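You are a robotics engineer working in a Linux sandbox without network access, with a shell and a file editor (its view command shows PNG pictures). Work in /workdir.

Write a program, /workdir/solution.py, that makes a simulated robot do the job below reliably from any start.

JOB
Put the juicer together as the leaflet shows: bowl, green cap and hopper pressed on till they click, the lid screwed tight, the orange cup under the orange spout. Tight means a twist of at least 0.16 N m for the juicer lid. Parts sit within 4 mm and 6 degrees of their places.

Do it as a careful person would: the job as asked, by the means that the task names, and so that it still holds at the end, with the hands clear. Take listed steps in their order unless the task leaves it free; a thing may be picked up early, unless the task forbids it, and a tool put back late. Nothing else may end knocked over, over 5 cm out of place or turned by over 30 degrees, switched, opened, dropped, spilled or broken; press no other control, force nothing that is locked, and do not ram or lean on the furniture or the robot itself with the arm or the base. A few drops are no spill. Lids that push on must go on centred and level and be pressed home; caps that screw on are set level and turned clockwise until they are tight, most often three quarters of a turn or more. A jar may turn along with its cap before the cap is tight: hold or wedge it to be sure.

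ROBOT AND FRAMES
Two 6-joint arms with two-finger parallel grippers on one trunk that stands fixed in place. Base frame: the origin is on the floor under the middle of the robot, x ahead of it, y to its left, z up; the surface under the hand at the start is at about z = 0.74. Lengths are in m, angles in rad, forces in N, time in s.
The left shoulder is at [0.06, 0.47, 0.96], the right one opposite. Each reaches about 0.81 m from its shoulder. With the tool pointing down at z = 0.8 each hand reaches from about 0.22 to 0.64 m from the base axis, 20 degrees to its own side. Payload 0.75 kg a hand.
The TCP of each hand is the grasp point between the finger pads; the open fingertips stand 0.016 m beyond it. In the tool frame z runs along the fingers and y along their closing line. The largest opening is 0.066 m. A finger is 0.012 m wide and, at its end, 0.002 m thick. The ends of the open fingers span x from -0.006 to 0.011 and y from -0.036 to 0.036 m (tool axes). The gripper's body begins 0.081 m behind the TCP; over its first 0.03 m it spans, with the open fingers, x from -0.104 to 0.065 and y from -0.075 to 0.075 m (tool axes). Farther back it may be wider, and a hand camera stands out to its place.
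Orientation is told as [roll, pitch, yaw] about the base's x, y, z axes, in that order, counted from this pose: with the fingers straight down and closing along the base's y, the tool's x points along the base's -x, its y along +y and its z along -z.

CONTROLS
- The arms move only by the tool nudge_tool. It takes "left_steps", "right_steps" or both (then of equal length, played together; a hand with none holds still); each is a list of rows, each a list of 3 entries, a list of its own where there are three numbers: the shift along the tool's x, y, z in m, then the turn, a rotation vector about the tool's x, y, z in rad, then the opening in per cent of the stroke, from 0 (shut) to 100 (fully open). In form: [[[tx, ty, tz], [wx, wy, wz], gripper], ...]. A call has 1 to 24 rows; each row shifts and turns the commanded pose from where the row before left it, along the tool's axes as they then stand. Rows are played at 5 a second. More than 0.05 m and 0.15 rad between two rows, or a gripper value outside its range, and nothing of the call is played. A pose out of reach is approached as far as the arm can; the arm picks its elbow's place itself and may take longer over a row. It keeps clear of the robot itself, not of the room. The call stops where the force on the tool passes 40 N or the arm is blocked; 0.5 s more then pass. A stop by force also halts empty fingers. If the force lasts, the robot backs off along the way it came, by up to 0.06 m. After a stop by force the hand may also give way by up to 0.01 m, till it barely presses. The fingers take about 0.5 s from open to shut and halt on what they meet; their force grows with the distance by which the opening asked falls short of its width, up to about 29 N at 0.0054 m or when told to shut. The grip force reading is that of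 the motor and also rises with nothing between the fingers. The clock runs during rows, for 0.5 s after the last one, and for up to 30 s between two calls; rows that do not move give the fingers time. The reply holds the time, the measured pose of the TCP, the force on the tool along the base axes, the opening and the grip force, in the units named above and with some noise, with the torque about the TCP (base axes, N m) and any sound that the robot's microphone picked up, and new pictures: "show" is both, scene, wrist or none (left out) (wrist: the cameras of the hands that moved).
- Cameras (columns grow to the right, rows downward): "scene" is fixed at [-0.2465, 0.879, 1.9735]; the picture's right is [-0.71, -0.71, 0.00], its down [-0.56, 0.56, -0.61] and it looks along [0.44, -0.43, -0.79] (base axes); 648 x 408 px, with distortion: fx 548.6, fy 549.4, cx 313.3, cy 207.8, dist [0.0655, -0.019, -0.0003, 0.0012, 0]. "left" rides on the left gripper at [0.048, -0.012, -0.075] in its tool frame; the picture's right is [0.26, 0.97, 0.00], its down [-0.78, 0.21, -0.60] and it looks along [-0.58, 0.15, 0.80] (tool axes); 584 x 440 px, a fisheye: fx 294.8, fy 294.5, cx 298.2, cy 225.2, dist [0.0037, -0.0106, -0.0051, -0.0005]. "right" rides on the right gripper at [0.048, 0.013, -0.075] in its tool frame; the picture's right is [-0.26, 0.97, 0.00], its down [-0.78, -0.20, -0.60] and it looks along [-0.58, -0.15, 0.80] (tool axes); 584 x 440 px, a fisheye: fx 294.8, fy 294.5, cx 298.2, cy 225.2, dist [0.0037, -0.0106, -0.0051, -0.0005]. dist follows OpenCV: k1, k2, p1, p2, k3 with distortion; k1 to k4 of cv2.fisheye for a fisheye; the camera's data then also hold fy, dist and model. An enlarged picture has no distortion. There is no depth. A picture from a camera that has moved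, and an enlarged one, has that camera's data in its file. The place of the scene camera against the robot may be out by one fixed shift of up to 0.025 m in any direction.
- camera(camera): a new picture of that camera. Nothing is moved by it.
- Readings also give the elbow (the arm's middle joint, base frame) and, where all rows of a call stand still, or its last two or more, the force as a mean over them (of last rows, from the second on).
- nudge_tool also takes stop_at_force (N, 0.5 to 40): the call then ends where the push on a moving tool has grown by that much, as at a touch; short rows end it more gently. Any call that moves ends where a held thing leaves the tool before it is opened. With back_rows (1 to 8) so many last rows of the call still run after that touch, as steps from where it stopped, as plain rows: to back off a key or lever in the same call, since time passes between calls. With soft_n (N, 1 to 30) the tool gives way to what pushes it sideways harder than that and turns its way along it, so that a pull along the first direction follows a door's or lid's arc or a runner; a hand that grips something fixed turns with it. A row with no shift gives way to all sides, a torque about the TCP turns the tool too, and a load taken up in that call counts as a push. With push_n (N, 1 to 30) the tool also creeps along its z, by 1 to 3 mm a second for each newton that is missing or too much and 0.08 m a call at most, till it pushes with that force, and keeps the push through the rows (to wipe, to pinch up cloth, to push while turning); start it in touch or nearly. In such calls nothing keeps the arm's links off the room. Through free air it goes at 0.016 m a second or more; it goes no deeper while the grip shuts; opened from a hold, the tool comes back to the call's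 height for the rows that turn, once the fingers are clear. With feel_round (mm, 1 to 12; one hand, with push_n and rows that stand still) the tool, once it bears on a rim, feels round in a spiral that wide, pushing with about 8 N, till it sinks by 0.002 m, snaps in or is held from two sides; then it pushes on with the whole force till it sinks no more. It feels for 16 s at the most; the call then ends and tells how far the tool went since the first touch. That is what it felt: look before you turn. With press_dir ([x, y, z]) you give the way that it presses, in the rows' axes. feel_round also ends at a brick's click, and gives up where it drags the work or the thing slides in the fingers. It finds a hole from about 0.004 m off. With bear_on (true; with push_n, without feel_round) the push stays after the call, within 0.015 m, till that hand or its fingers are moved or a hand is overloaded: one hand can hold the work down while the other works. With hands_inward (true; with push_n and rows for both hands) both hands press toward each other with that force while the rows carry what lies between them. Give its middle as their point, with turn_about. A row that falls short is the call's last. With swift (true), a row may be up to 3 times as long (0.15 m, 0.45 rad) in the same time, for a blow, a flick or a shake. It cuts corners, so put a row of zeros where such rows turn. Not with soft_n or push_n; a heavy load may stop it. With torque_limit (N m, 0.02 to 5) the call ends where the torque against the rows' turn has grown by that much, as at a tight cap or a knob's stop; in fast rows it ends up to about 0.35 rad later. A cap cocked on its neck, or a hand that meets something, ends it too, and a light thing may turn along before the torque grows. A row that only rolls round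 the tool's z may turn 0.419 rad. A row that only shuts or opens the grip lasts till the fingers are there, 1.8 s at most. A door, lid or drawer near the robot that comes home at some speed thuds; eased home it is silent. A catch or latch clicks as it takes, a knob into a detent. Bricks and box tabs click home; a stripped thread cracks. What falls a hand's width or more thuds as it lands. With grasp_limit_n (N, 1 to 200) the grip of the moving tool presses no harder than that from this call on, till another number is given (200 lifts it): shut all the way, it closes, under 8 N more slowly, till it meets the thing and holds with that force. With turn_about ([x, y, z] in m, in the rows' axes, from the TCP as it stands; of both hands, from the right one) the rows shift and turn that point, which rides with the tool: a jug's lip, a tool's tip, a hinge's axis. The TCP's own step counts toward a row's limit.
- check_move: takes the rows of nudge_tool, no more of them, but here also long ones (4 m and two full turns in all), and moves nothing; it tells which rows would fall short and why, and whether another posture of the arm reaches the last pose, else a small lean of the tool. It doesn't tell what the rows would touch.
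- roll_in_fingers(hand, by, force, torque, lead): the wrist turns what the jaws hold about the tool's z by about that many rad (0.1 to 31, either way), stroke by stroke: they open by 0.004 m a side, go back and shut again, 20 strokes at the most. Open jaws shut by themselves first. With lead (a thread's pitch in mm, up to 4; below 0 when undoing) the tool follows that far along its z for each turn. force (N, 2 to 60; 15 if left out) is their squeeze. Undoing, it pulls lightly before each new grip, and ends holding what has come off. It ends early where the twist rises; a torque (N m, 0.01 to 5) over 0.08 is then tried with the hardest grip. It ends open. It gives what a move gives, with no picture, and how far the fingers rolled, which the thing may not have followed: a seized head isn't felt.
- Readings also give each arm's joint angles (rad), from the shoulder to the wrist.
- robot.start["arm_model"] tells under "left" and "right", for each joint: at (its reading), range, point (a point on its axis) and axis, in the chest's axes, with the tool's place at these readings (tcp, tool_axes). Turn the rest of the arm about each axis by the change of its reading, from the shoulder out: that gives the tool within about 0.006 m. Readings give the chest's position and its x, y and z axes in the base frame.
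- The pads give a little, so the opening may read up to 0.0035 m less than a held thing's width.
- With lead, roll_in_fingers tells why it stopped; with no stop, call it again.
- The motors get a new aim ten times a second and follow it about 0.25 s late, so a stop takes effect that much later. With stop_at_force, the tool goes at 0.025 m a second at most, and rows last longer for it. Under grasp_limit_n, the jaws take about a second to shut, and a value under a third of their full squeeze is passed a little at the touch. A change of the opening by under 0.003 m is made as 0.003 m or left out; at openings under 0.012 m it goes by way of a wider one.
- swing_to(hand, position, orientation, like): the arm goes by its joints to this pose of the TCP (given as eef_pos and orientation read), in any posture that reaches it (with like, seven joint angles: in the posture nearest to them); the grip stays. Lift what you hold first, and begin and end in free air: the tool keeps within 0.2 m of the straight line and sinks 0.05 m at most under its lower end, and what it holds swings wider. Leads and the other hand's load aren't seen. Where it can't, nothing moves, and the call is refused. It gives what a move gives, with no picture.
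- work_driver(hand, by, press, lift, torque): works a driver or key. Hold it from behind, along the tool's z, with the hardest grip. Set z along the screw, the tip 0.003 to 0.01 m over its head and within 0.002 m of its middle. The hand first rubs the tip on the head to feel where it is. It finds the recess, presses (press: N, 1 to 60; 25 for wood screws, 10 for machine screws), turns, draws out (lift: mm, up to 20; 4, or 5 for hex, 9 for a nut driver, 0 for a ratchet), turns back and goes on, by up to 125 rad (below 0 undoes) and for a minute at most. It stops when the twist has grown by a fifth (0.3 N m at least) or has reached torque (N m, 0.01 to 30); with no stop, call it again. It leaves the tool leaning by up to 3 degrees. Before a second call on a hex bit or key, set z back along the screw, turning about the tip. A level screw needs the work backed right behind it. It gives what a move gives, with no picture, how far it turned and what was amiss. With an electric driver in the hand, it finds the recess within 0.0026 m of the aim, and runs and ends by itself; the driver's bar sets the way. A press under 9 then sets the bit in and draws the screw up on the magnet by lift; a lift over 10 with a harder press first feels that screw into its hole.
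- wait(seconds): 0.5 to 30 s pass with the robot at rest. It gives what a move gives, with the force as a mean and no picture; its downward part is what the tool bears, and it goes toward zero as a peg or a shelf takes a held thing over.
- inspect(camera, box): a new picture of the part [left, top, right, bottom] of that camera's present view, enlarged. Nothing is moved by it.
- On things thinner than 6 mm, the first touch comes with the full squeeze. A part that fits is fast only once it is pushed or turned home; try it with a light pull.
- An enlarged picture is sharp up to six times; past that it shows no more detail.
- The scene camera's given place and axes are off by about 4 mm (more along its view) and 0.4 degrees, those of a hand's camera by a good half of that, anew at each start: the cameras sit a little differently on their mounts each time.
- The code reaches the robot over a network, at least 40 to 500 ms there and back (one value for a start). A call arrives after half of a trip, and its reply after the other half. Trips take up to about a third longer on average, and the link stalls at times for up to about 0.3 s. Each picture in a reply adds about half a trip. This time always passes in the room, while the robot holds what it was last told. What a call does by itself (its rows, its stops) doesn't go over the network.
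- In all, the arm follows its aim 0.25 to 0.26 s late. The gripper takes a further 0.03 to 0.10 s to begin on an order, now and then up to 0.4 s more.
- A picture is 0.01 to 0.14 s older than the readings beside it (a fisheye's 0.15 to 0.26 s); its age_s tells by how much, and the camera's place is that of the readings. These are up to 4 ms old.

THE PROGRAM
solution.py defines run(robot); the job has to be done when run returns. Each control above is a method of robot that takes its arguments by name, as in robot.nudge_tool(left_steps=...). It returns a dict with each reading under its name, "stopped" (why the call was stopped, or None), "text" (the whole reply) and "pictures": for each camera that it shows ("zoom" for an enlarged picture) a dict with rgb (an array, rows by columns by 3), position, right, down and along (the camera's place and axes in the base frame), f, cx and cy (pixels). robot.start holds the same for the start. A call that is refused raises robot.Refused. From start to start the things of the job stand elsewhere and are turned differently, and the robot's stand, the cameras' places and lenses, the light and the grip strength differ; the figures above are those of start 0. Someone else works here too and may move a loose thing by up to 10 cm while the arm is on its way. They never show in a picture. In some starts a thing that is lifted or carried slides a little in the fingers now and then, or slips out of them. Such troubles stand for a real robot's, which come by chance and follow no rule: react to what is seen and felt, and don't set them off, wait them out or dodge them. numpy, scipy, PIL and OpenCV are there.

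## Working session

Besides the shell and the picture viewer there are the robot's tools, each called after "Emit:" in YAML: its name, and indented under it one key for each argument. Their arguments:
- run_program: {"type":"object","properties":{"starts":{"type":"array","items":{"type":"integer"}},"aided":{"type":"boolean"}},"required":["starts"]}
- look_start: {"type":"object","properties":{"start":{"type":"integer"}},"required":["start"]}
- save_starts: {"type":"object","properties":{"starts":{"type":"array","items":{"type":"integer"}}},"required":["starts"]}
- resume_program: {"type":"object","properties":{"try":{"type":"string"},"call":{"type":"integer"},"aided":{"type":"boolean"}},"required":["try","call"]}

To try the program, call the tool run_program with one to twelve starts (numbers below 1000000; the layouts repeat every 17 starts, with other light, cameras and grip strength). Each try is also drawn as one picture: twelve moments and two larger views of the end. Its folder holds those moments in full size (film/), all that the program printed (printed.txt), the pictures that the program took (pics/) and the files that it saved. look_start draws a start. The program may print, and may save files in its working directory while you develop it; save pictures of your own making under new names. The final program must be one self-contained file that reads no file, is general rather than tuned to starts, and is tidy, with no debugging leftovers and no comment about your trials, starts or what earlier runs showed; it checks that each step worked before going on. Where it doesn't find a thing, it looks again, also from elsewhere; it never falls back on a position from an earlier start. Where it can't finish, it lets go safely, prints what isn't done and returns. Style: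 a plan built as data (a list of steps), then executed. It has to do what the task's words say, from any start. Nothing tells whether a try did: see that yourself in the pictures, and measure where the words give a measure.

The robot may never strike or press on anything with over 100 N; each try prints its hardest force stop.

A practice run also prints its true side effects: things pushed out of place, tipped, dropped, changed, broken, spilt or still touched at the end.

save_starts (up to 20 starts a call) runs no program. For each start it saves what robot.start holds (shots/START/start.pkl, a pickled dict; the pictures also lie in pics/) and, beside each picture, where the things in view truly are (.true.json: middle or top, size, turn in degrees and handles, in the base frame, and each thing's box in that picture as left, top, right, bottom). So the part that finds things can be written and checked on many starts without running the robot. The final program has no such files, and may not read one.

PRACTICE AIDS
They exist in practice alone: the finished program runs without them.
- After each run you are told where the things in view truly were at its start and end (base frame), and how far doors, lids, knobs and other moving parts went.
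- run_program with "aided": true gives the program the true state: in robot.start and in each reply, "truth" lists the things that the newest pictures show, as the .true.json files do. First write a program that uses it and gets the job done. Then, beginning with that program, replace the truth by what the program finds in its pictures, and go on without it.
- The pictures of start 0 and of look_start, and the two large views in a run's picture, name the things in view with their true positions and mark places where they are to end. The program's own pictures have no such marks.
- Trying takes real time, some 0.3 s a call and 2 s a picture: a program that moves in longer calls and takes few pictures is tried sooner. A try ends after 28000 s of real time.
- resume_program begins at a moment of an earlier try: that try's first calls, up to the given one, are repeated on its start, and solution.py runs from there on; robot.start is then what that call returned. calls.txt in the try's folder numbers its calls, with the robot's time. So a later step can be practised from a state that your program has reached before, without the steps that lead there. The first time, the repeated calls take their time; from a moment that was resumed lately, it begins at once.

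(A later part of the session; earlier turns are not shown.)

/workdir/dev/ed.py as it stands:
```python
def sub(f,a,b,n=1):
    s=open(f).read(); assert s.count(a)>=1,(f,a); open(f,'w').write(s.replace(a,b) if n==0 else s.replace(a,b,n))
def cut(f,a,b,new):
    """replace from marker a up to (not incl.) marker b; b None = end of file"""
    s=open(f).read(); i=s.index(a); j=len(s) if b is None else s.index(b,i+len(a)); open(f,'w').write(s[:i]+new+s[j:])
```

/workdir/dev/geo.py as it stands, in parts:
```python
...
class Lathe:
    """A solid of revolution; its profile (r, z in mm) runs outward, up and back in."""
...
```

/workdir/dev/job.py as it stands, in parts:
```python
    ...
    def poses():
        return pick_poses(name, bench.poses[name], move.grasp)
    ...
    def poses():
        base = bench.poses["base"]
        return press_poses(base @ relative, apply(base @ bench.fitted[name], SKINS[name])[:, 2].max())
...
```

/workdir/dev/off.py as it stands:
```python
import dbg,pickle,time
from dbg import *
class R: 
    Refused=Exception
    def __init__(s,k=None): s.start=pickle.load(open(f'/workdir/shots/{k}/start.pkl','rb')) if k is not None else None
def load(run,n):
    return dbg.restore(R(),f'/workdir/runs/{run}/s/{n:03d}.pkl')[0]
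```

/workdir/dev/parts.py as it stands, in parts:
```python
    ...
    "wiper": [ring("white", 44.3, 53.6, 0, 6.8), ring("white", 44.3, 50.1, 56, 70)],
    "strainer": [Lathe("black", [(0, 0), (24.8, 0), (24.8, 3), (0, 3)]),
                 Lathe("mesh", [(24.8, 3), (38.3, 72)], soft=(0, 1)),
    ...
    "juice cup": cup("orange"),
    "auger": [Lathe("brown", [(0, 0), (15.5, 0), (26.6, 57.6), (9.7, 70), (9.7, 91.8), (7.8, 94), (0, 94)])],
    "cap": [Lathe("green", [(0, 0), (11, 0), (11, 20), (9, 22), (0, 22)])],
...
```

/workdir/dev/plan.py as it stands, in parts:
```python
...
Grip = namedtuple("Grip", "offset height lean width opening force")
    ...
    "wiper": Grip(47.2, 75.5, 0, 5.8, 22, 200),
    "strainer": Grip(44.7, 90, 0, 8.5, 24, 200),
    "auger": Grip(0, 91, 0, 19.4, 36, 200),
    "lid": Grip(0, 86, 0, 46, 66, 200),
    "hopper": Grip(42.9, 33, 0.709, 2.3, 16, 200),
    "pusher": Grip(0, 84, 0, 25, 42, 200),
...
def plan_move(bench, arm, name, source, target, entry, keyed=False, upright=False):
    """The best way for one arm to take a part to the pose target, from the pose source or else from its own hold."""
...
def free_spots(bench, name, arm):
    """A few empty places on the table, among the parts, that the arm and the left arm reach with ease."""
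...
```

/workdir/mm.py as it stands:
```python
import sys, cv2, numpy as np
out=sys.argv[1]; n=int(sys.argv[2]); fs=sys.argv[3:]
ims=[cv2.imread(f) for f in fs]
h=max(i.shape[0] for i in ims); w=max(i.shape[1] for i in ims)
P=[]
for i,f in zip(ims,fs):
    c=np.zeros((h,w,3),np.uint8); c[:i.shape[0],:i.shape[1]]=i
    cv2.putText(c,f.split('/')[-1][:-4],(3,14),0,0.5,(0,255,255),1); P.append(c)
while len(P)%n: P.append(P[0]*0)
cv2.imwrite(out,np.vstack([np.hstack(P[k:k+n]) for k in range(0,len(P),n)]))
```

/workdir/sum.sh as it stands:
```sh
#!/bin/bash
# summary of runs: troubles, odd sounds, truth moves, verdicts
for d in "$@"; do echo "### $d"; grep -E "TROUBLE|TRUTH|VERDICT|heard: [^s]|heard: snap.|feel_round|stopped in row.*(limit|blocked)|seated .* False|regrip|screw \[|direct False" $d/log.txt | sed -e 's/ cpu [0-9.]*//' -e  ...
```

```bash
cd /workdir/dev; sed -n 20,64p bundle.py; cat shapes1.py; ls ../runs/028_start1/o | grep -E "auger|strainer"
```

```text
            T=d['fit'][0]; D.append(dict(f=f,v=View(d['pic']),T=T,cov=doubt(T@frame((0,0,0.04)),0.003,0.03),bl=bl))
    return D
MAXN=30
def step(name,q,D,sig,free):
    sol=make(name,q); alt=[make(name,{**q,k:q[k]+1e-4}) for k in free]
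    A=np.zeros((len(free),)*2); B=np.zeros(len(free)); keep=[]
    for d in D:
        v,T=d['v'],d['T']; eye=inv(T)[:3,3]; sp=max(4*T[2,3]/v.f,0.0006)
        E=[s.edges(eye,sp) for s in sol]; X=apply(T,np.vstack([e[0] for e in E])); t=np.vstack([e[1] for e in E])@T[:3,:3].T
        ok=v.shows(v.project(X))&(X[:,2]>0.02); ok[ok]=clearness(np.zeros(3),X[ok],[(sol,T)]+d['bl'])>0
        uv=v.project(X); n=unit(v.project(X+1e-4*t)-uv)[:,::-1]*(1,-1); Js=[]
        for s2 in alt:
            X2=np.vstack([s.edges(eye,sp)[0] for s in s2])
            j=((v.project(apply(T,X2))-uv)*n).sum(1)/1e-4 if len(X2)==len(X) else np.zeros(len(X))
            Js.append(np.where(np.abs(j)<50,j,0)[ok])
        X,uv,n=X[ok],uv[ok],n[ok]
        if len(X)<20: d['score']=0; continue
        J=np.array([((v.project(apply(frame(e[:3],e[3:]),X))-uv)*n).sum(1)/1e-6 for e in np.eye(6)*1e-6]).T
        off,w=v.edges_across(uv,n,int(3*sig)+1); w=w*np.exp(-off**2/2/sig**2); tot=w.sum(1)
        r=(w*off).sum(1)/np.maximum(tot,1e-9); wt=tot/(tot+0.3); d['score']=w.max(1).mean()
        Hp=J.T@(J*wt[:,None])+np.linalg.inv(d['cov'])*2; gp=J.T@(wt*r); C=np.zeros((6,len(free)))
        if free and d.get('use',1):
            Js=np.array(Js).T; C=J.T@(Js*wt[:,None]); Hi=np.linalg.inv(Hp)
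            A+=Js.T@(Js*wt[:,None])-C.T@Hi@C; B+=Js.T@(wt*r)-C.T@Hi@gp
        keep.append((d,Hp,gp,C))
    dq=1.5*np.linalg.solve(A+np.eye(len(free))*20,B) if free else np.zeros(0)
    for k,x in zip(free,dq): q[k]+=float(x)
    for d,Hp,gp,C in keep:
        e=np.linalg.solve(Hp,gp-C@dq); d['T']=moved(d['T'],e)
    return np.sqrt(np.diag(np.linalg.inv(A+np.eye(len(free))*1e-3))) if free else 0
if __name__=='__main__':
    name=sys.argv[1]; q=dict(Q[name]); D=load(name); free=[k for k in q if k not in sys.argv[2].split(',')]
    for rnd in range(2):
        sol=make(name,q)
        for d in D:
            f=vis_fit=dbg._fit(d['v'],[(sol,np.eye(4))],d['T'],d['cov'],d['bl']); d['T']=f.pose; d['score']=f.score
        top=np.median([d['score'] for d in D])
        for d in D: d['use']=d['score']>0.75*top
        for sig in (3,3,2.5,2,2,1.5,1.5,1.5,1.2,1.2,1,1,1,1): sd=step(name,q,D,sig,free)
        print(name,{k:round(v,1) for k,v in q.items()}); print(np.round(np.mean([d['score'] for d in D]),3),[round(float(d['score']),2) for d in D])
    print({k:round(float(s),2) for k,s in zip(free,sd) if s>0.1})
    os.system(f'rm -f /workdir/v/b_{name}_*'); sol=make(name,q)
    for k,d in enumerate(D):
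        im=d['v'].rgb[...,::-1]; im=np.clip(im*(140/np.percentile(im,70)),0,255).astype(np.uint8).copy()
        cv2.imwrite(f"/workdir/v/b_{name}_{k}.png",dbg.overlay(d['v'],[(sol,np.eye(4))],d['T'],d['bl'],im))
from geo import *
def make(name, q):
    g=type('o',(),q)
    if name=='cup': return [Lathe(name,[(0,0),(g.rb,0),(g.r,78),(g.ri,78),(g.rb-2.5,3),(0,3)],soft=(4,))]
    if name=='cap': return [Lathe('green',[(0,0),(g.r0,0),(g.r,g.zb),(g.rt,22),(0,22)])]
    if name=='pusher': return [Lathe('grey',[(0,0),(g.r0,0),(g.r1,g.z0),(g.r2,g.z1),(g.rf,g.z1),(g.rf,g.z2),(g.rk0,g.z2),(g.rk,g.z3),(g.rt,92),(0,92)])]
    if name=='auger': return [Lathe('brown',[(0,0),(g.r0,0),(g.r1,g.z1),(g.rk0,g.z2),(g.rk,g.z3),(g.rt,94),(0,94)])]
    if name=='hopper': return [Lathe('red',[(g.rs,0),(g.rc0,0),(g.rc,g.zc),(g.ro,36),(g.ri,36),(g.rf,g.zf),(g.rh,g.zf),(g.rh,g.zh),(g.rs,g.zh),(g.rs,0)],soft=(8,9))]
    if name=='strainer': return [Lathe('mesh',[(g.r0,g.z0),(g.r1,g.z1)],soft=(0,1)),Lathe('black',[(0,0),(g.r0,0),(g.r0,g.z0),(0,g.z0)]),Lathe('black',[(g.r1,g.z1),(g.ro0,g.z1),(g.ro,85),(g.ri,85),(g.r1,g.z1)],soft=(4,))]
    if name=='wiper': return [ring('white',g.bi,g.bo,0,g.bz),ring('white',g.ti,g.to,g.tz,70)]
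    if name=='lid': return [ring('black',g.bi,g.bo,g.b0,g.bz),Lathe('glass',[(g.w0,g.bz),(g.wo,g.wz),(g.t0,g.z3),(g.to,105),(g.ti,105),(g.ti,g.z3)],soft=(0,))]
    if name=='bowl': return [Lathe('glass',[(g.rh2,0),(g.r0,0),(g.ro,60),(g.ri,60),(g.ri0,g.zf),(g.rh,g.zf)]),
        box('orange',(g.oi,g.ox),(-g.oy,g.oy),(g.o0,g.o1)),Lathe('black',[(g.nr,g.o1),(g.nr,g.nz0),(g.nt,g.nz),(0,g.nz)],(g.nx,0)),
        box('black',(-g.bx,-g.bi),(-g.by,g.by),(g.b0,g.b1)),box('black',(-g.fx,g.fx),(g.fi,g.fy),(g.f0,g.f1))]
    if name=='base':
        def seat(x): return Lathe('steel',[(g.co,12),(g.co,g.cz),(g.cm,g.cz),(g.ci,g.cz0),(g.ci,12)],(x,0),soft=(0,4))
        def prong(s): return Hull('black',[(s*x,y,z) for y in(g.py0,g.py1) for x,z in((g.p0,g.z2-2),(g.p1,g.z2-2),(g.p0,g.pm),(g.p1,g.pt),(g.p2,g.pt))])
        return [plate('black',g.hx,g.hy,(g.pr,g.pr2),12),
        Lathe('red',[(g.r0,12),(g.r,g.z1),(g.r2,g.z2),(0,g.z2)],soft=(1,)),Lathe('black',[(g.lo,g.z2),(g.lo,g.lz),(g.lm,g.lz),(g.li,g.lz0),(g.li,g.z2)]),
        Lathe('steel',[(g.sr,g.z2),(g.sr,g.sz0),(g.st,g.sz),(0,g.sz)],soft=(0,)),seat(g.cx),seat(-g.cx2),prong(1),prong(-1)]
Q=dict(cup=dict(rb=25.5,r=30,ri=27.5),cap=dict(r0=11,r=11,zb=20,rt=9),
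 pusher=dict(r0=14,r1=18,r2=18,z0=3.5,z1=45,rf=24,z2=49,rk0=12.5,rk=12.5,z3=88.5,rt=10),
 auger=dict(r0=15.5,r1=26.7,z1=56.7,rk0=9.7,rk=9.7,z2=69.8,z3=91.8,rt=7.8),
 hopper=dict(rs=24.5,rc0=27.3,rc=27.3,zc=13,ro=47,ri=44,rf=26,zf=15,rh=19.5,zh=12),
 strainer=dict(r0=24.8,z0=3,r1=38.3,z1=72,ri=40.7,ro0=48.7,ro=48.7),
 wiper=dict(bi=44.3,bo=53.6,bz=6.8,ti=44.3,to=50.1,tz=56),
 lid=dict(bi=59,bo=62.5,b0=0,bz=10,w0=56,wo=56,wz=43,z3=56,t0=23,to=23,ti=20),
 bowl=dict(rh=8,rh2=9.5,r0=58,ro=58,ri=55,ri0=55,zf=5,oi=56.5,ox=113.4,oy=10.2,o0=12.8,o1=26.3,nr=5.7,nt=4.7,nz0=35,nz=36,nx=92.2,bi=56.5,bx=107.8,by=15.5,b0=13,b1=32,fx=3.7,fi=57.5,fy=81.4,f0=13.4,f1=42.8),
 base=dict(hx=158,hy=76,pr=45,pr2=36,r0=74.7,r=74.7,z1=93,r2=73.5,z2=95,li=59,lm=61,lo=64,lz0=102.5,lz=105,sr=6.9,sz0=122.7,sz=125,st=4.9,ci=29.3,cm=31.3,co=33.4,cz0=15,cz=18,cx=118.3,cx2=118.3,p0=5.2,p1=11.9,p2=9.9,pm=116,pt=125,py0=64.8,py1=72.6))
011_scan_strainer.jpg
012_scan_auger.jpg
213_sight_strainer.jpg
215_sight_strainer.jpg
221_check_hold_strainer.jpg
223_check_hold_strainer.jpg
227_check_hold_strainer.jpg
232_check_hold_strainer.jpg
235_seated_strainer.jpg
237_sight_auger.jpg
239_sight_auger.jpg
247_check_hold_auger.jpg
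249_check_hold_auger.jpg
253_check_hold_auger.jpg
261_check_hold_auger.jpg
264_seated_auger.jpg
```

```bash
cd /workdir/runs/028_start1/o; python3 /workdir/mm.py /workdir/v/m.png 4 237_sight_auger.jpg 239_sight_auger.jpg 249_check_hold_auger.jpg 261_check_hold_auger.jpg 213_sight_strainer.jpg 215_sight_strainer.jpg 223_check_hold_strainer.jpg 232_check_hold_strainer.jpg; python3 -c "
import cv2; i=cv2.imread('/workdir/v/m.png'); print(i.shape)"; grep -E "auger|strainer" ../log.txt | grep -E "sight|check_hold" | cut -c1-120
```

```text
(1168, 2336, 3)
   [213] sight strainer 0.75 n=442 d=[ 3.8 -4.5 -2. ] [ 0.2 -0.5  0. ]
   [215] sight strainer 0.72 n=517 d=[-0.4 -0.3  0.5] [-0.1  0.  -0. ]
   [221] check_hold strainer 0.71 n=493 d=[ 1.3  1.4 -0.8] [ 1.6 -0.5  0.6]
   [223] check_hold strainer 0.73 n=496 d=[ 1.4  2.4 -1.9] [ 2.1 -0.6  0.5]
   [227] check_hold strainer 0.72 n=499 d=[ 0.1 -0.1 -0.2] [ 0.  -0.   0.1]
   [232] check_hold strainer 0.66 n=518 d=[-3.9 -1.6  1.7] [-1.5  2.4 -0.4]
   [237] sight auger 0.64 n=336 d=[ 2.3 -3.6  3.2] [-0.9 -0.8 -0. ]
   [239] sight auger 0.61 n=527 d=[-0.4  0.1 -0.3] [ 0.3  0.  -0. ]
   [247] check_hold auger 0.51 n=525 d=[ 0.3 -1.4 -0.4] [-0.1 -0.8  0.1]
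   [249] check_hold auger 0.50 n=536 d=[ 0.2 -0.4 -0. ] [-0.3 -0.1  0. ]
   [253] check_hold auger 0.52 n=536 d=[-0.4  0.4  0.7] [-0.  0.  0.]
   [261] check_hold auger 0.47 n=548 d=[-1.6  2.  -0. ] [1.3 1.  0. ]
```

View /workdir/v/m.png

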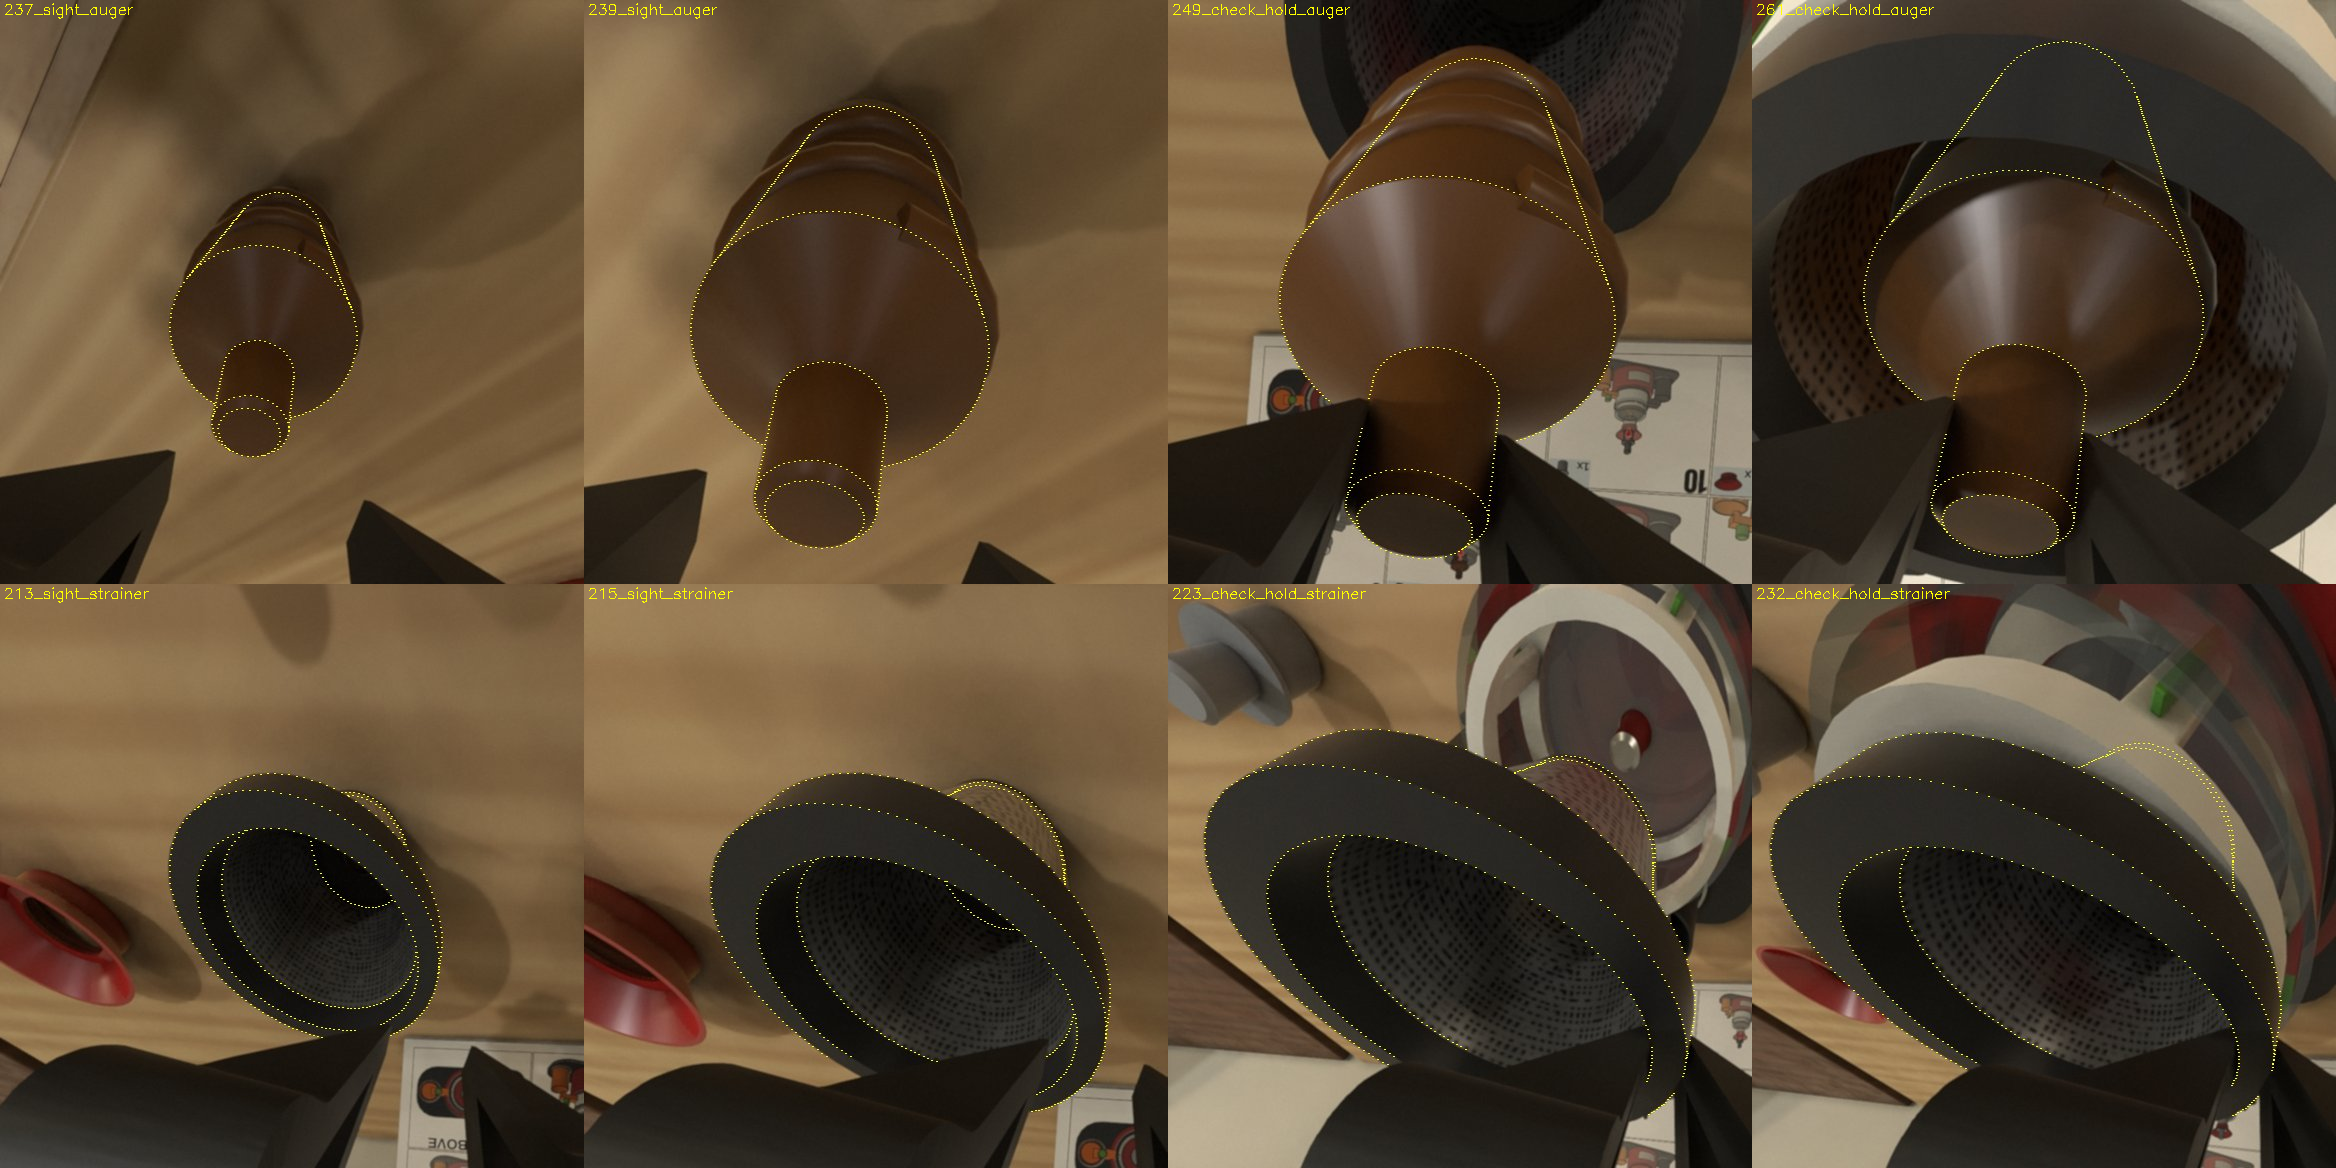

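```bash
cd /workdir/dev; python3 - <<E
from ed import *
sub('parts.py','''[(0, 0), (15.5, 0), (26.6, 57.6), (9.7, 70), (9.7, 91.8), (7.8, 94), (0, 94)])],''','''[(0, 0), (17, 0), (24.5, 22), (28.5, 44), (27.4, 56.5), (10, 69.3), (10, 91.7), (8, 94), (0, 94)],
                    soft=(2, 3))],''')
cut('parts.py','    "strainer": [','    "hopper"','''    "strainer": [Lathe("black", [(0, 0), (25, 0), (25, 3), (0, 3)]),
                 Lathe("mesh", [(25, 3), (38.6, 72)], soft=(0, 1)),
                 Lathe("black", [(38.6, 72), (49.1, 72), (49.1, 85), (41, 85), (38.6, 72)], soft=(4,))],
''')
sub('plan.py','Grip(0, 91, 0, 19.4, 36, 200)','Grip(0, 91, 0, 20, 36, 200)')
sub('plan.py','Grip(44.7, 90, 0, 8.5, 24, 200)','Grip(45, 90, 0, 8.5, 24, 200)')
E
cat ../solution.py
```

```text
import sys; sys.path.insert(0,'/workdir/dev')
import dbg
def run(robot): dbg.run(robot)
```

Emit:
run_program:
  starts: [0,4,5,6,7,8]
  aided: true

```text
start 0: the program ran to its end; ended at 749 s after 449 calls; force stops 0; side effects: none; picture: runs/031_start0/film.png
truly, at the start (base frame, m): juicer base middle [0.459, 0.206, 0.802], turned -2.0 degrees; juice cup middle [0.324, 0.031, 0.779], turned 159.0 degrees; pulp cup middle [0.317, -0.076, 0.779], turned -30.0 degrees; wiper frame middle [0.658, 0.704, 0.775], turned -154.0 degrees; juicer strainer middle [0.559, -0.015, 0.782], turned -88.0 degrees; juicer auger middle [0.449, 0.015, 0.787], turned -95.0 degrees; food pusher middle [0.343, -0.195, 0.786], turned -55.0 degrees; juicer bowl middle [0.375, 0.602, 0.77], turned -76.0 degrees; drip stop cap middle [0.458, -0.198, 0.751], turned -151.0 degrees; juicer lid middle [0.598, 0.482, 0.792], turned 166.0 degrees; juicer hopper middle [0.58, -0.209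, 0.758], turned -85.0 degrees
truly, at the end (base frame, m): juicer base middle [0.459, 0.206, 0.802], turned -2.0 degrees; juice cup middle [0.578, 0.2, 0.791], turned -156.0 degrees; pulp cup middle [0.34, 0.21, 0.791], turned 34.0 degrees; wiper frame middle [0.46, 0.204, 0.875], turned -108.0 degrees; juicer strainer middle [0.459, 0.205, 0.883], turned 0.0 degrees; juicer auger middle [0.458, 0.206, 0.891], turned -81.0 degrees; food pusher middle [0.46, 0.205, 0.995], turned -9.0 degrees; juicer bowl middle [0.462, 0.218, 0.865], turned -2.0 degrees; drip stop cap middle [0.551, 0.202, 0.874], turned 32.0 degrees; juicer lid middle [0.459, 0.206, 0.938], turned 107.0 degrees; juicer hopper middle [0.459, 0.206, 0.997], turned 24.0 degrees
pusher: the pusher doesn't go into its seat

start 4: the program ran to its end; ended at 494 s after 262 calls; force stops 0; side effects: jc sieve is still touched; picture: runs/031_start4/film.png
truly, at the start (base frame, m): juicer base middle [0.465, 0.301, 0.802], turned -90.0 degrees; juice cup middle [0.313, 0.404, 0.779], turned 40.0 degrees; pulp cup middle [0.277, -0.057, 0.779], turned -163.0 degrees; wiper frame middle [0.515, 0.7, 0.775], turned 141.0 degrees; juicer strainer middle [0.627, 0.056, 0.782], turned 97.0 degrees; juicer auger middle [0.351, 0.046, 0.787], turned -48.0 degrees; food pusher middle [0.485, 0.084, 0.786], turned 74.0 degrees; juicer bowl middle [0.3, 0.626, 0.77], turned 93.0 degrees; drip stop cap middle [0.44, -0.178, 0.751], turned -28.0 degrees; juicer lid middle [0.525, 0.544, 0.792], turned -90.0 degrees; juicer hopper middle [0.626, -0.091, 0.758], turned 43.0 degrees
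truly, at the end (base frame, m): juicer base middle [0.465, 0.301, 0.802], turned -90.0 degrees; juice cup middle [0.466, 0.183, 0.791], turned -20.0 degrees; pulp cup middle [0.466, 0.418, 0.791], turned -133.0 degrees; wiper frame middle [0.466, 0.3, 0.875], turned 94.0 degrees; juicer strainer middle [0.257, 0.112, 1.049], turned -25.0 degrees; juicer auger middle [0.351, 0.046, 0.787], turned -48.0 degrees; food pusher middle [0.485, 0.084, 0.786], turned 74.0 degrees; juicer bowl middle [0.477, 0.298, 0.865], turned -89.0 degrees; drip stop cap middle [0.466, 0.209, 0.874], turned -44.0 degrees; juicer lid middle [0.578, 0.525, 0.792], turned -89.0 degrees; juicer hopper middle [0.626, -0.091, 0.758], turned 43.0 degrees
strainer: something is in the way of the fingers
strainer: the base is not where it was
strainer: the base is not where it was
strainer: the base is not where it was
strainer: the base is not where it was
strainer: the base is not where it was
Not done (gave up): strainer, auger, lid, hopper, pusher

start 5: the program ran to its end; ended at 378 s after 251 calls; force stops 0; side effects: none; picture: runs/031_start5/film.png
truly, at the start (base frame, m): juicer base middle [0.478, 0.297, 0.802], turned -92.0 degrees; juice cup middle [0.327, 0.181, 0.779], turned 43.0 degrees; pulp cup middle [0.464, -0.247, 0.779], turned 115.0 degrees; wiper frame middle [0.629, 0.726, 0.775], turned -92.0 degrees; juicer strainer middle [0.574, 0.053, 0.782], turned 15.0 degrees; juicer auger middle [0.463, 0.032, 0.787], turned -167.0 degrees; food pusher middle [0.41, -0.117, 0.786], turned 107.0 degrees; juicer bowl middle [0.432, 0.707, 0.77], turned 89.0 degrees; drip stop cap middle [0.343, 0.431, 0.751], turned 91.0 degrees; juicer lid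 middle [0.63, 0.561, 0.792], turned 99.0 degrees; juicer hopper middle [0.663, -0.136, 0.758], turned 137.0 degrees
truly, at the end (base frame, m): juicer base middle [0.551, 0.252, 0.802], turned -86.0 degrees; juice cup middle [0.543, 0.369, 0.791], turned 34.0 degrees; pulp cup middle [0.56, 0.133, 0.791], turned 138.0 degrees; wiper frame middle [0.629, 0.726, 0.775], turned -92.0 degrees; juicer strainer middle [0.574, 0.051, 0.782], turned 15.0 degrees; juicer auger middle [0.463, 0.032, 0.787], turned -167.0 degrees; food pusher middle [0.41, -0.117, 0.786], turned 107.0 degrees; juicer bowl middle [0.539, 0.253, 0.865], turned 94.0 degrees; drip stop cap middle [0.343, 0.431, 0.751], turned 91.0 degrees; juicer lid middle [0.63, 0.561, 0.792], turned 99.0 degrees; juicer hopper middle [0.663, -0.136, 0.758], turned 137.0 degrees
juice cup: the base is not where it was
pulp cup: the pulp cup doesn't go into its seat
bowl: a part did not click
bowl: a part did not click
bowl: a part did not click
bowl: a part did not click
bowl: a part did not click
bowl: a part did not click
Not done (gave up): bowl, cap, wiper, strainer, auger, lid, hopper, pusher

start 6: the program ran to its end; ended at 755 s after 418 calls; force stops 0; side effects: none; picture: runs/031_start6/film.png
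truly, at the start (base frame, m): juicer base middle [0.395, 0.204, 0.802], turned 174.0 degrees; juice cup middle [0.27, -0.086, 0.779], turned 43.0 degrees; pulp cup middle [0.313, -0.241, 0.779], turned -165.0 degrees; wiper frame middle [0.626, 0.701, 0.775], turned 9.0 degrees; juicer strainer middle [0.514, 0.022, 0.782], turned -32.0 degrees; juicer auger middle [0.317, 0.05, 0.787], turned -81.0 degrees; food pusher middle [0.368, -0.105, 0.786], turned -79.0 degrees; juicer bowl middle [0.314, 0.582, 0.77], turned -82.0 degrees; drip stop cap middle [0.452, -0.089, 0.751], turned 68.0 degrees; juicer lid middle [0.568, 0.52, 0.792], turned -121.0 degrees; juicer hopper middle [0.533, -0.192, 0.758], turned -145.0 degrees; juicer leaflet middle [0.743, 0.151, 0.873], turned -98.0 degrees
truly, at the end (base frame, m): juicer base middle [0.395, 0.204, 0.802], turned 174.0 degrees; juice cup middle [0.278, 0.216, 0.791], turned 143.0 degrees; pulp cup middle [0.513, 0.191, 0.791], turned -110.0 degrees; wiper frame middle [0.394, 0.205, 0.875], turned -135.0 degrees; juicer strainer middle [0.395, 0.203, 0.883], turned -6.0 degrees; juicer auger middle [0.394, 0.205, 0.891], turned -57.0 degrees; food pusher middle [0.395, 0.203, 0.995], turned -55.0 degrees; juicer bowl middle [0.391, 0.192, 0.865], turned 175.0 degrees; drip stop cap middle [0.303, 0.213, 0.874], turned 107.0 degrees; juicer lid middle [0.395, 0.204, 0.938], turned 172.0 degrees; juicer hopper middle [0.395, 0.204, 0.997], turned -153.0 degrees
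strainer: the left arm was stopped: stopped in row 7 (left hand): the held thing left the tool; the commanded pose is now the measured one

start 7: the program ran to its end; ended at 370 s after 251 calls; force stops 0; side effects: none; picture: runs/031_start7/film.png
truly, at the start (base frame, m): juicer base middle [0.447, 0.2, 0.802], turned -90.0 degrees; juice cup middle [0.308, -0.044, 0.779], turned -32.0 degrees; pulp cup middle [0.314, -0.181, 0.779], turned 107.0 degrees; wiper frame middle [0.669, 0.512, 0.775], turned -91.0 degrees; juicer strainer middle [0.446, -0.098, 0.782], turned -179.0 degrees; juicer auger middle [0.577, 0.115, 0.787], turned 82.0 degrees; food pusher middle [0.32, 0.149, 0.786], turned -113.0 degrees; juicer bowl middle [0.284, 0.493, 0.77], turned -90.0 degrees; drip stop cap middle [0.389, -0.003, 0.751], turned -92.0 degrees; juicer lid middle [0.494, 0.449, 0.792], turned -87.0 degrees; juicer hopper middle [0.453, -0.314, 0.758], turned 1.0 degrees
truly, at the end (base frame, m): juicer base middle [0.452, 0.17, 0.802], turned -90.0 degrees; juice cup middle [0.452, 0.052, 0.791], turned -49.0 degrees; pulp cup middle [0.452, 0.287, 0.791], turned 150.0 degrees; wiper frame middle [0.453, 0.17, 0.875], turned 150.0 degrees; juicer strainer middle [0.451, 0.17, 0.883], turned -164.0 degrees; juicer auger middle [0.577, 0.115, 0.787], turned 82.0 degrees; food pusher middle [0.32, 0.149, 0.786], turned -113.0 degrees; juicer bowl middle [0.464, 0.167, 0.865], turned -90.0 degrees; drip stop cap middle [0.452, 0.078, 0.874], turned -91.0 degrees; juicer lid middle [0.494, 0.449, 0.792], turned -87.0 degrees; juicer hopper middle [0.453, -0.314, 0.758], turned 1.0 degrees
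auger: no arm can bring the auger to its place
auger: no arm can bring the auger to its place
auger: no arm can bring the auger to its place
auger: no arm can bring the auger to its place
auger: no arm can bring the auger to its place
auger: no arm can bring the auger to its place
Not done (gave up): auger, lid, hopper, pusher

start 8: the program ran to its end; ended at 624 s after 364 calls; force stops 0; side effects: none; picture: runs/031_start8/film.png
truly, at the start (base frame, m): juicer base middle [0.501, 0.302, 0.802], turned -87.0 degrees; juice cup middle [0.251, 0.063, 0.779], turned -79.0 degrees; pulp cup middle [0.272, -0.089, 0.779], turned 153.0 degrees; wiper frame middle [0.431, 0.851, 0.775], turned -163.0 degrees; juicer strainer middle [0.306, 0.198, 0.782], turned -65.0 degrees; juicer auger middle [0.49, -0.174, 0.787], turned 53.0 degrees; food pusher middle [0.355, 0.014, 0.786], turned 65.0 degrees; juicer bowl middle [0.304, 0.637, 0.77], turned -93.0 degrees; drip stop cap middle [0.646, 0.101, 0.751], turned 43.0 degrees; juicer lid middle [0.549, 0.597, 0.792], turned 96.0 degrees; juicer hopper middle [0.589, -0.043, 0.758], turned -58.0 degrees
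truly, at the end (base frame, m): juicer base middle [0.501, 0.302, 0.802], turned -87.0 degrees; juice cup middle [0.509, 0.183, 0.791], turned -136.0 degrees; pulp cup middle [0.496, 0.418, 0.791], turned -173.0 degrees; wiper frame middle [0.502, 0.3, 0.875], turned 125.0 degrees; juicer strainer middle [0.502, 0.301, 0.883], turned -45.0 degrees; juicer auger middle [0.502, 0.3, 0.891], turned 130.0 degrees; food pusher middle [0.502, 0.301, 0.995], turned 99.0 degrees; juicer bowl middle [0.513, 0.299, 0.865], turned -87.0 degrees; drip stop cap middle [0.505, 0.21, 0.874], turned 120.0 degrees; juicer lid middle [0.501, 0.302, 0.938], turned 33.0 degrees; juicer hopper middle [0.501, 0.302, 0.997], turned -51.0 degrees
strainer: the strainer is not where it was
```

```bash
cd /workdir/runs; ../sum.sh 031_*
```

```text
### 031_start0
   [81 t=126.0] feel: [0.0001, -0.0017, -0.0044]
  plan_route [126 t=188.0] right cost 2.02 direct False tilt 0 target [340.  -0. 740.]
  plan_route [140 t=220.8] right cost 0.53 direct False tilt 1 target [340.  -0. 740.]
  screw [310 t=494.1] 3.131788187312475
  plan_route [313 t=497.3] right cost 0.40 direct False tilt 41 target [320. -60. 740.]
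  plan_route [328 t=528.9] right cost 0.38 direct False tilt 41 target [320. -60. 740.]
   [363 t=597.8] feel: [-0.001, 0.0013, -0.0106] | stopped in row 9 (left hand): it sank and bears again, or is held from two sides; the commanded pose is now the measured one
  plan_route [379 t=619.3] right cost 0.00 direct False tilt 0 target [320. -60. 740.]
  plan_route [393 t=645.2] right cost 0.00 direct False tilt 1 target [320. -60. 740.]
   [429 t=721.3] feel: [0.0083, 0.0026, -0.0004]
!! TROUBLE pusher the pusher doesn't go into its seat
VERDICT OK [] clicks 3 t 748.4
### 031_start4
   [42 t=68.2] feel: [0.0014, -0.0022, -0.0003]
   TRUTH lid [0.525, 0.544, 0.792] -> [0.578, 0.525, 0.792] yaw -90.0->-89.0 tilt 0
   [96 t=145.9] feel: [0.0001, 0.0003, -0.0243] | stopped in row 15 (left hand): it sank and bears again, or is held from two sides; the commanded pose is now the measured one
  plan_route [110 t=163.9] right cost 1.84 direct False tilt 0 target [280. -20. 740.]
  plan_route [125 t=195.8] right cost 0.90 direct False tilt 1 target [280. -20. 740.]
!! TROUBLE strainer something is in the way of the fingers
!! TROUBLE strainer the base is not where it was
!! TROUBLE strainer the base is not where it was
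!! TROUBLE strainer the base is not where it was
!! TROUBLE strainer the base is not where it was
!! TROUBLE strainer the base is not where it was
VERDICT FAIL ['strainer [-208.  -189.   161.7] tilt 5', 'auger [-114. -255. -104.] tilt 0', 'lid [ 113.   224.  -145.2] tilt 0', 'hopper [ 161.  -392.  -238.2] tilt 0', 'pusher [  20.  -217.
### 031_start5
   TRUTH base [0.478, 0.297, 0.802] -> [0.551, 0.252, 0.802] yaw -92.0->-86.0 tilt 0
!! TROUBLE juice cup the base is not where it was
  plan_route [54 t=88.9] right cost 0.22 direct False tilt 12 target [380.  -0. 740.]
  plan_route [69 t=114.5] right cost 0.00 direct False tilt 13 target [380.  -0. 740.]
   [107 t=186.6] feel: [-0.0044, 0.0033, -0.0026]
!! TROUBLE pulp cup the pulp cup doesn't go into its seat
!! TROUBLE bowl a part did not click
!! TROUBLE bowl a part did not click
!! TROUBLE bowl a part did not click
!! TROUBLE bowl a part did not click
!! TROUBLE bowl a part did not click
!! TROUBLE bowl a part did not click
VERDICT FAIL ['juice cup [-16.2 234.8   0. ] tilt 0', 'pulp cup [  17.2 -236.8    0. ] tilt 0', 'cap [-214.4  270.8 -123. ] tilt 0', 'wiper [  78.   474.  -100.3] tilt 0', 'strainer [  23.  
### 031_start6
  plan_route [47 t=72.8] right cost 0.00 direct False tilt 0 target [280. -40. 740.]
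  plan_route [58 t=94.5] right cost 0.00 direct False tilt 0 target [280. -40. 740.]
  plan_route [132 t=215.3] right cost 2.09 direct False tilt 0 target [280. -20. 740.]
  plan_route [146 t=251.0] right cost 0.89 direct False tilt 1 target [280. -40. 740.]
   [177 t=334.8] feel: [-0.0001, 0.0009, -0.0038]
   TRUTH strainer [0.514, 0.022, 0.782] -> [0.515, 0.012, 0.783] yaw -32.0->-45.0 tilt 0
!! TROUBLE strainer the left arm was stopped: stopped in row 7 (left hand): the held thing left the tool; the commanded pose is now the measured one
  screw [321 t=571.2] 3.1590155984675
  plan_route [324 t=574.6] right cost 0.43 direct False tilt 41 target [280. -60. 740.]
  plan_route [339 t=611.2] right cost 0.21 direct False tilt 41 target [280. -60. 740.]
VERDICT OK [] clicks 3 t 754.8
### 031_start7
   TRUTH base [0.447, 0.2, 0.802] -> [0.452, 0.17, 0.802] yaw -90.0->-90.0 tilt 0
  plan_route [52 t=62.0] right cost 0.08 direct False tilt 0 target [320.  20. 740.]
  plan_route [64 t=81.7] right cost 0.12 direct False tilt 1 target [320.  20. 740.]
   [163 t=224.4] feel: [0.0005, -0.0003, -0.0058] | stopped in row 8 (left hand): it sank and bears again, or is held from two sides; the commanded pose is now the measured one
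  plan_route [200 t=275.2] right cost 0.00 direct False tilt 0 target [320. -20. 740.]
  plan_route [212 t=299.9] right cost 0.00 direct False tilt 4 target [320. -20. 740.]
!! TROUBLE auger no arm can bring the auger to its place
!! TROUBLE auger no arm can bring the auger to its place
!! TROUBLE auger no arm can bring the auger to its place
!! TROUBLE auger no arm can bring the auger to its place
!! TROUBLE auger no arm can bring the auger to its place
!! TROUBLE auger no arm can bring the auger to its place
VERDICT FAIL ['auger [ 125.  -55. -104.] tilt 0', 'lid [  42.   279.  -145.2] tilt 0', 'hopper [   1.  -484.  -238.2] tilt 0', 'pusher [-132.   -21.  -208.2] tilt 0'] clicks 2 t 369.6
### 031_start8
   TRUTH strainer [0.306, 0.198, 0.782] -> [0.348, 0.279, 0.784] yaw -65.0->-65.0 tilt 4
!! TROUBLE strainer the strainer is not where it was
  plan_route [213 t=344.1] right cost 0.00 direct False tilt 0 target [260.  -0. 740.]
  plan_route [227 t=372.0] right cost 0.00 direct False tilt 1 target [260.  -0. 740.]
  screw [288 t=487.1] 3.1159430528103917
   [319 t=544.0] feel: [0.0002, 0.0026, -0.0102] | stopped in row 9 (left hand): it sank and bears again, or is held from two sides; the commanded pose is now the measured one
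VERDICT OK [] clicks 3 t 622.8
```

```bash
cd /workdir/runs/031_start4; sed -n '/== strainer/,$p' log.txt | cut -c1-170 | head -60; ls o | tail -22
```

```text
== strainer call 189 t=293.3
  plan_route [189 t=293.3] cpu 1.2 left cost 3.21 direct True tilt 36 target [464.6 300.  840.3]
   [192] sight strainer 0.74 n=406 d=[-0.7  6.5 -1.3] [ 0.4 -1.5 -0.1]
   [197] sight strainer 0.86 n=423 d=[-0.8  0.6  1.3] [0.7 0.8 0. ]
   [202 t=313.1] {'stop_at_force': 12} stopped in row 2 (left hand): the force on the tool changed by as much as was asked; the commanded pose now lies on the row's line,
   [203 t=314.8] {'stop_at_force': 12} stopped in row 2 (left hand): the force on the tool changed by as much as was asked; the commanded pose now lies on the row's line,
   [204 t=316.4] {'stop_at_force': 12} stopped in row 2 (left hand): the force on the tool changed by as much as was asked; the commanded pose now lies on the row's line,
!! TROUBLE strainer something is in the way of the fingers
== strainer call 205 t=317.6
  plan_route [205 t=317.6] cpu 1.2 left cost 3.13 direct True tilt 36 target [464.6 300.  840.3]
   [209] sight strainer 0.87 n=229 d=[5.7 1.2 2.8] [-0.1 -0.8  0. ]
   [211] sight strainer 0.84 n=328 d=[0.4 0.4 0.4] [-0.1 -0.2  0. ]
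   [219] check_hold strainer 0.87 n=326 d=[-4.4 -0.5 -2.3] [-1.7  3.3  1.1]
  pick [219 t=342.6] cpu 0.7 w 0.0084 f 33.1
== strainer call 219 t=342.6
  plan_route [219 t=342.6] cpu 0.1 left cost 1.06 direct True tilt 36 target [464.6 300.  840.3]
   [221] check_hold strainer 0.86 n=339 d=[-0.4 -0.  -0.2] [-0.1  0.3  0. ]
   [222] sight base 0.00 n=0 d=[0. 0. 0.] [0. 0. 0.]
!! TROUBLE strainer the base is not where it was
   [224] check_hold strainer 0.86 n=341 d=[-0.1 -0.1  0. ] [-0.1  0.   0. ]
== strainer call 224 t=349.2
  scan [225 t=349.2] cpu 21.1 missing ['base'] base [0, -1] -0d lid [-54, 21] hopp [-1, 0] auge [-1, -5] push [-3, 2] leaf [-6, 6] -0d
   [228] seek base 0.58 n=2285 d=[ 1.5 -6.4  0.5] [-0.1 -0.   0.3]
  scan [228 t=372.9] cpu 6.9 missing [] base [1, 0] 0d lid [-54, 21] hopp [-1, 0] auge [-1, -5] push [-3, 2] leaf [-6, 6] -0d
== strainer call 228 t=372.9
  plan_route [228 t=372.9] cpu 0.1 left cost 1.07 direct True tilt 36 target [465.8 301.3 840.3]
   [230] check_hold strainer 0.88 n=325 d=[-3.6  2.5 -2.8] [1.7 2.7 0.1]
   [231] sight base 0.00 n=0 d=[0. 0. 0.] [0. 0. 0.]
!! TROUBLE strainer the base is not where it was
   [233] check_hold strainer 0.87 n=344 d=[-0.   0.   0.1] [-0. -0.  0.]
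== strainer call 233 t=384.1
  scan [234 t=384.1] cpu 20.8 missing ['base'] base [1, 0] 0d lid [-54, 21] hopp [-1, 0] auge [-1, -5] push [-3, 2] leaf [-6, 6] -0d
   [237] seek base 0.59 n=2267 d=[ 0.5 -4.8  0.2] [-0.1 -0.   0.3]
  scan [237 t=407.8] cpu 7.3 missing [] base [2, 1] 0d lid [-54, 21] hopp [-1, 0] auge [-1, -5] push [-3, 2] leaf [-6, 6] -0d
== strainer call 237 t=407.8
  plan_route [237 t=407.8] cpu 0.1 left cost 1.00 direct True tilt 39 target [467.  301.6 840.3]
   [239] check_hold strainer 0.86 n=342 d=[0.2 0.  0.2] [ 0.  -0.1  0. ]
   [240] sight base 0.00 n=0 d=[0. 0. 0.] [0. 0. 0.]
!! TROUBLE strainer the base is not where it was
   [242] check_hold strainer 0.86 n=343 d=[ 0.1  0.  -0. ] [ 0.  -0.1 -0. ]
== strainer call 242 t=419.4
  scan [243 t=419.4] cpu 20.4 missing ['base'] base [2, 1] 0d lid [-54, 21] hopp [-1, 0] auge [-1, -5] push [-3, 2] leaf [-6, 6] -0d
   [246] seek base 0.60 n=2264 d=[ 0.1 -3.5  0. ] [-0.1 -0.   0.4]
  scan [246 t=442.8] cpu 6.7 missing [] base [3, 0] 0d lid [-54, 21] hopp [-1, 0] auge [-1, -5] push [-3, 2] leaf [-6, 6] -0d
== strainer call 246 t=442.8
  plan_route [246 t=442.8] cpu 0.1 left cost 1.00 direct True tilt 39 target [467.9 301.5 840.3]
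   [248] check_hold strainer 0.86 n=339 d=[ 0.1  0.1 -0. ] [ 0.1 -0.  -0. ]
   [249] sight base 0.00 n=0 d=[0. 0. 0.] [0. 0. 0.]
!! TROUBLE strainer the base is not where it was
   [251] check_hold strainer 0.87 n=336 d=[ 0. -0. -0.] [-0. -0. -0.]
== strainer call 251 t=453.8
  scan [252 t=453.8] cpu 22.4 missing ['base'] base [3, 0] 0d lid [-54, 21] hopp [-1, 0] auge [-1, -5] push [-3, 2] leaf [-6, 6] -0d
   [255] seek base 0.59 n=2269 d=[-0.2 -2.6  0.1] [-0.  -0.   0.4]
  scan [255 t=479.0] cpu 7.8 missing [] base [4, 0] 0d lid [-54, 21] hopp [-1, 0] auge [-1, -5] push [-3, 2] leaf [-6, 6] -0d
== strainer call 255 t=479.0
  plan_route [255 t=479.0] cpu 0.1 left cost 0.99 direct True tilt 39 target [468.6 301.4 840.3]
   [257] check_hold strainer 0.87 n=344 d=[ 0.1  0.1 -0. ] [ 0.1 -0.1  0. ]
   [258] sight base 0.00 n=0 d=[0. 0. 0.] [0. 0. 0.]
!! TROUBLE strainer the base is not where it was
   [260] check_hold strainer 0.87 n=345 d=[-0. -0.  0.] [-0.  0.  0.]
222_sight_base.pkl
224_check_hold_strainer.jpg
228_seek_base.jpg
230_check_hold_strainer.jpg
231_sight_base.jpg
231_sight_base.pkl
233_check_hold_strainer.jpg
237_seek_base.jpg
239_check_hold_strainer.jpg
240_sight_base.jpg
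240_sight_base.pkl
242_check_hold_strainer.jpg
246_seek_base.jpg
248_check_hold_strainer.jpg
249_sight_base.jpg
249_sight_base.pkl
251_check_hold_strainer.jpg
255_seek_base.jpg
257_check_hold_strainer.jpg
258_sight_base.jpg
258_sight_base.pkl
260_check_hold_strainer.jpg
```

```bash
cd /workdir/runs/031_start4/o; python3 /workdir/mm.py /workdir/v/m.png 3 197_sight_strainer.jpg 221_check_hold_strainer.jpg 222_sight_base.jpg; python3 -c "
import cv2; i=cv2.imread('/workdir/v/m.png'); cv2.imwrite('/workdir/v/m.png',cv2.resize(i,None,fx=.6,fy=.6))"; cd /workdir/dev; cat > t.py <<E
from off import *
b=load('031_start4',189)
for t in np.radians([0,12,-12,24,-24,36,-36]):
    import plan
    plan.TILTS=np.array([t])
    m=plan.plan_move(b,b.left,'strainer',b.poses['strainer'],b.poses['base']@PLAN[5].seat,0.025)
    print(np.degrees(t),m.cost)
print(plan.free_spots(b,'strainer',b.right))
plan.TILTS=TILTS
for s in plan.free_spots(b,'strainer',b.right):
  for a in (b.left,b.right):
    m=plan.plan_move(b,a,'strainer',b.poses['strainer'],s,0.02); print(s[:2,3]*1000,a.hand,m.cost)
E
OMP_NUM_THREADS=1 python3 t.py
```

```text
0.0 inf
12.000000000000002 inf
-12.000000000000002 inf
24.000000000000004 inf
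-24.000000000000004 inf
36.0 3.2081655351382117
-36.0 inf
[array([[ 1. ,  0. ,  0. ,  0.3],
       [ 0. ,  1. ,  0. , -0. ],
       [ 0. ,  0. ,  1. ,  0.7],
       [ 0. ,  0. ,  0. ,  1. ]]), array([[ 1. ,  0. ,  0. ,  0.3],
       [ 0. ,  1. ,  0. , -0.1],
       [ 0. ,  0. ,  1. ,  0.7],
       [ 0. ,  0. ,  0. ,  1. ]]), array([[ 1. ,  0. ,  0. ,  0.4],
       [ 0. ,  1. ,  0. , -0.1],
       [ 0. ,  0. ,  1. ,  0.7],
       [ 0. ,  0. ,  0. ,  1. ]]), array([[ 1. ,  0. ,  0. ,  0.4],
       [ 0. ,  1. ,  0. , -0. ],
       [ 0. ,  0. ,  1. ,  0.7],
       [ 0. ,  0. ,  0. ,  1. ]])]
[280. -40.] left 2.6662898916624997
[280. -40.] right inf
[320. -80.] left 2.707445535130735
[320. -80.] right inf
[380. -60.] left 2.6979779770942134
[380. -60.] right inf
[440. -40.] left 2.6681398040506368
[440. -40.] right inf
```

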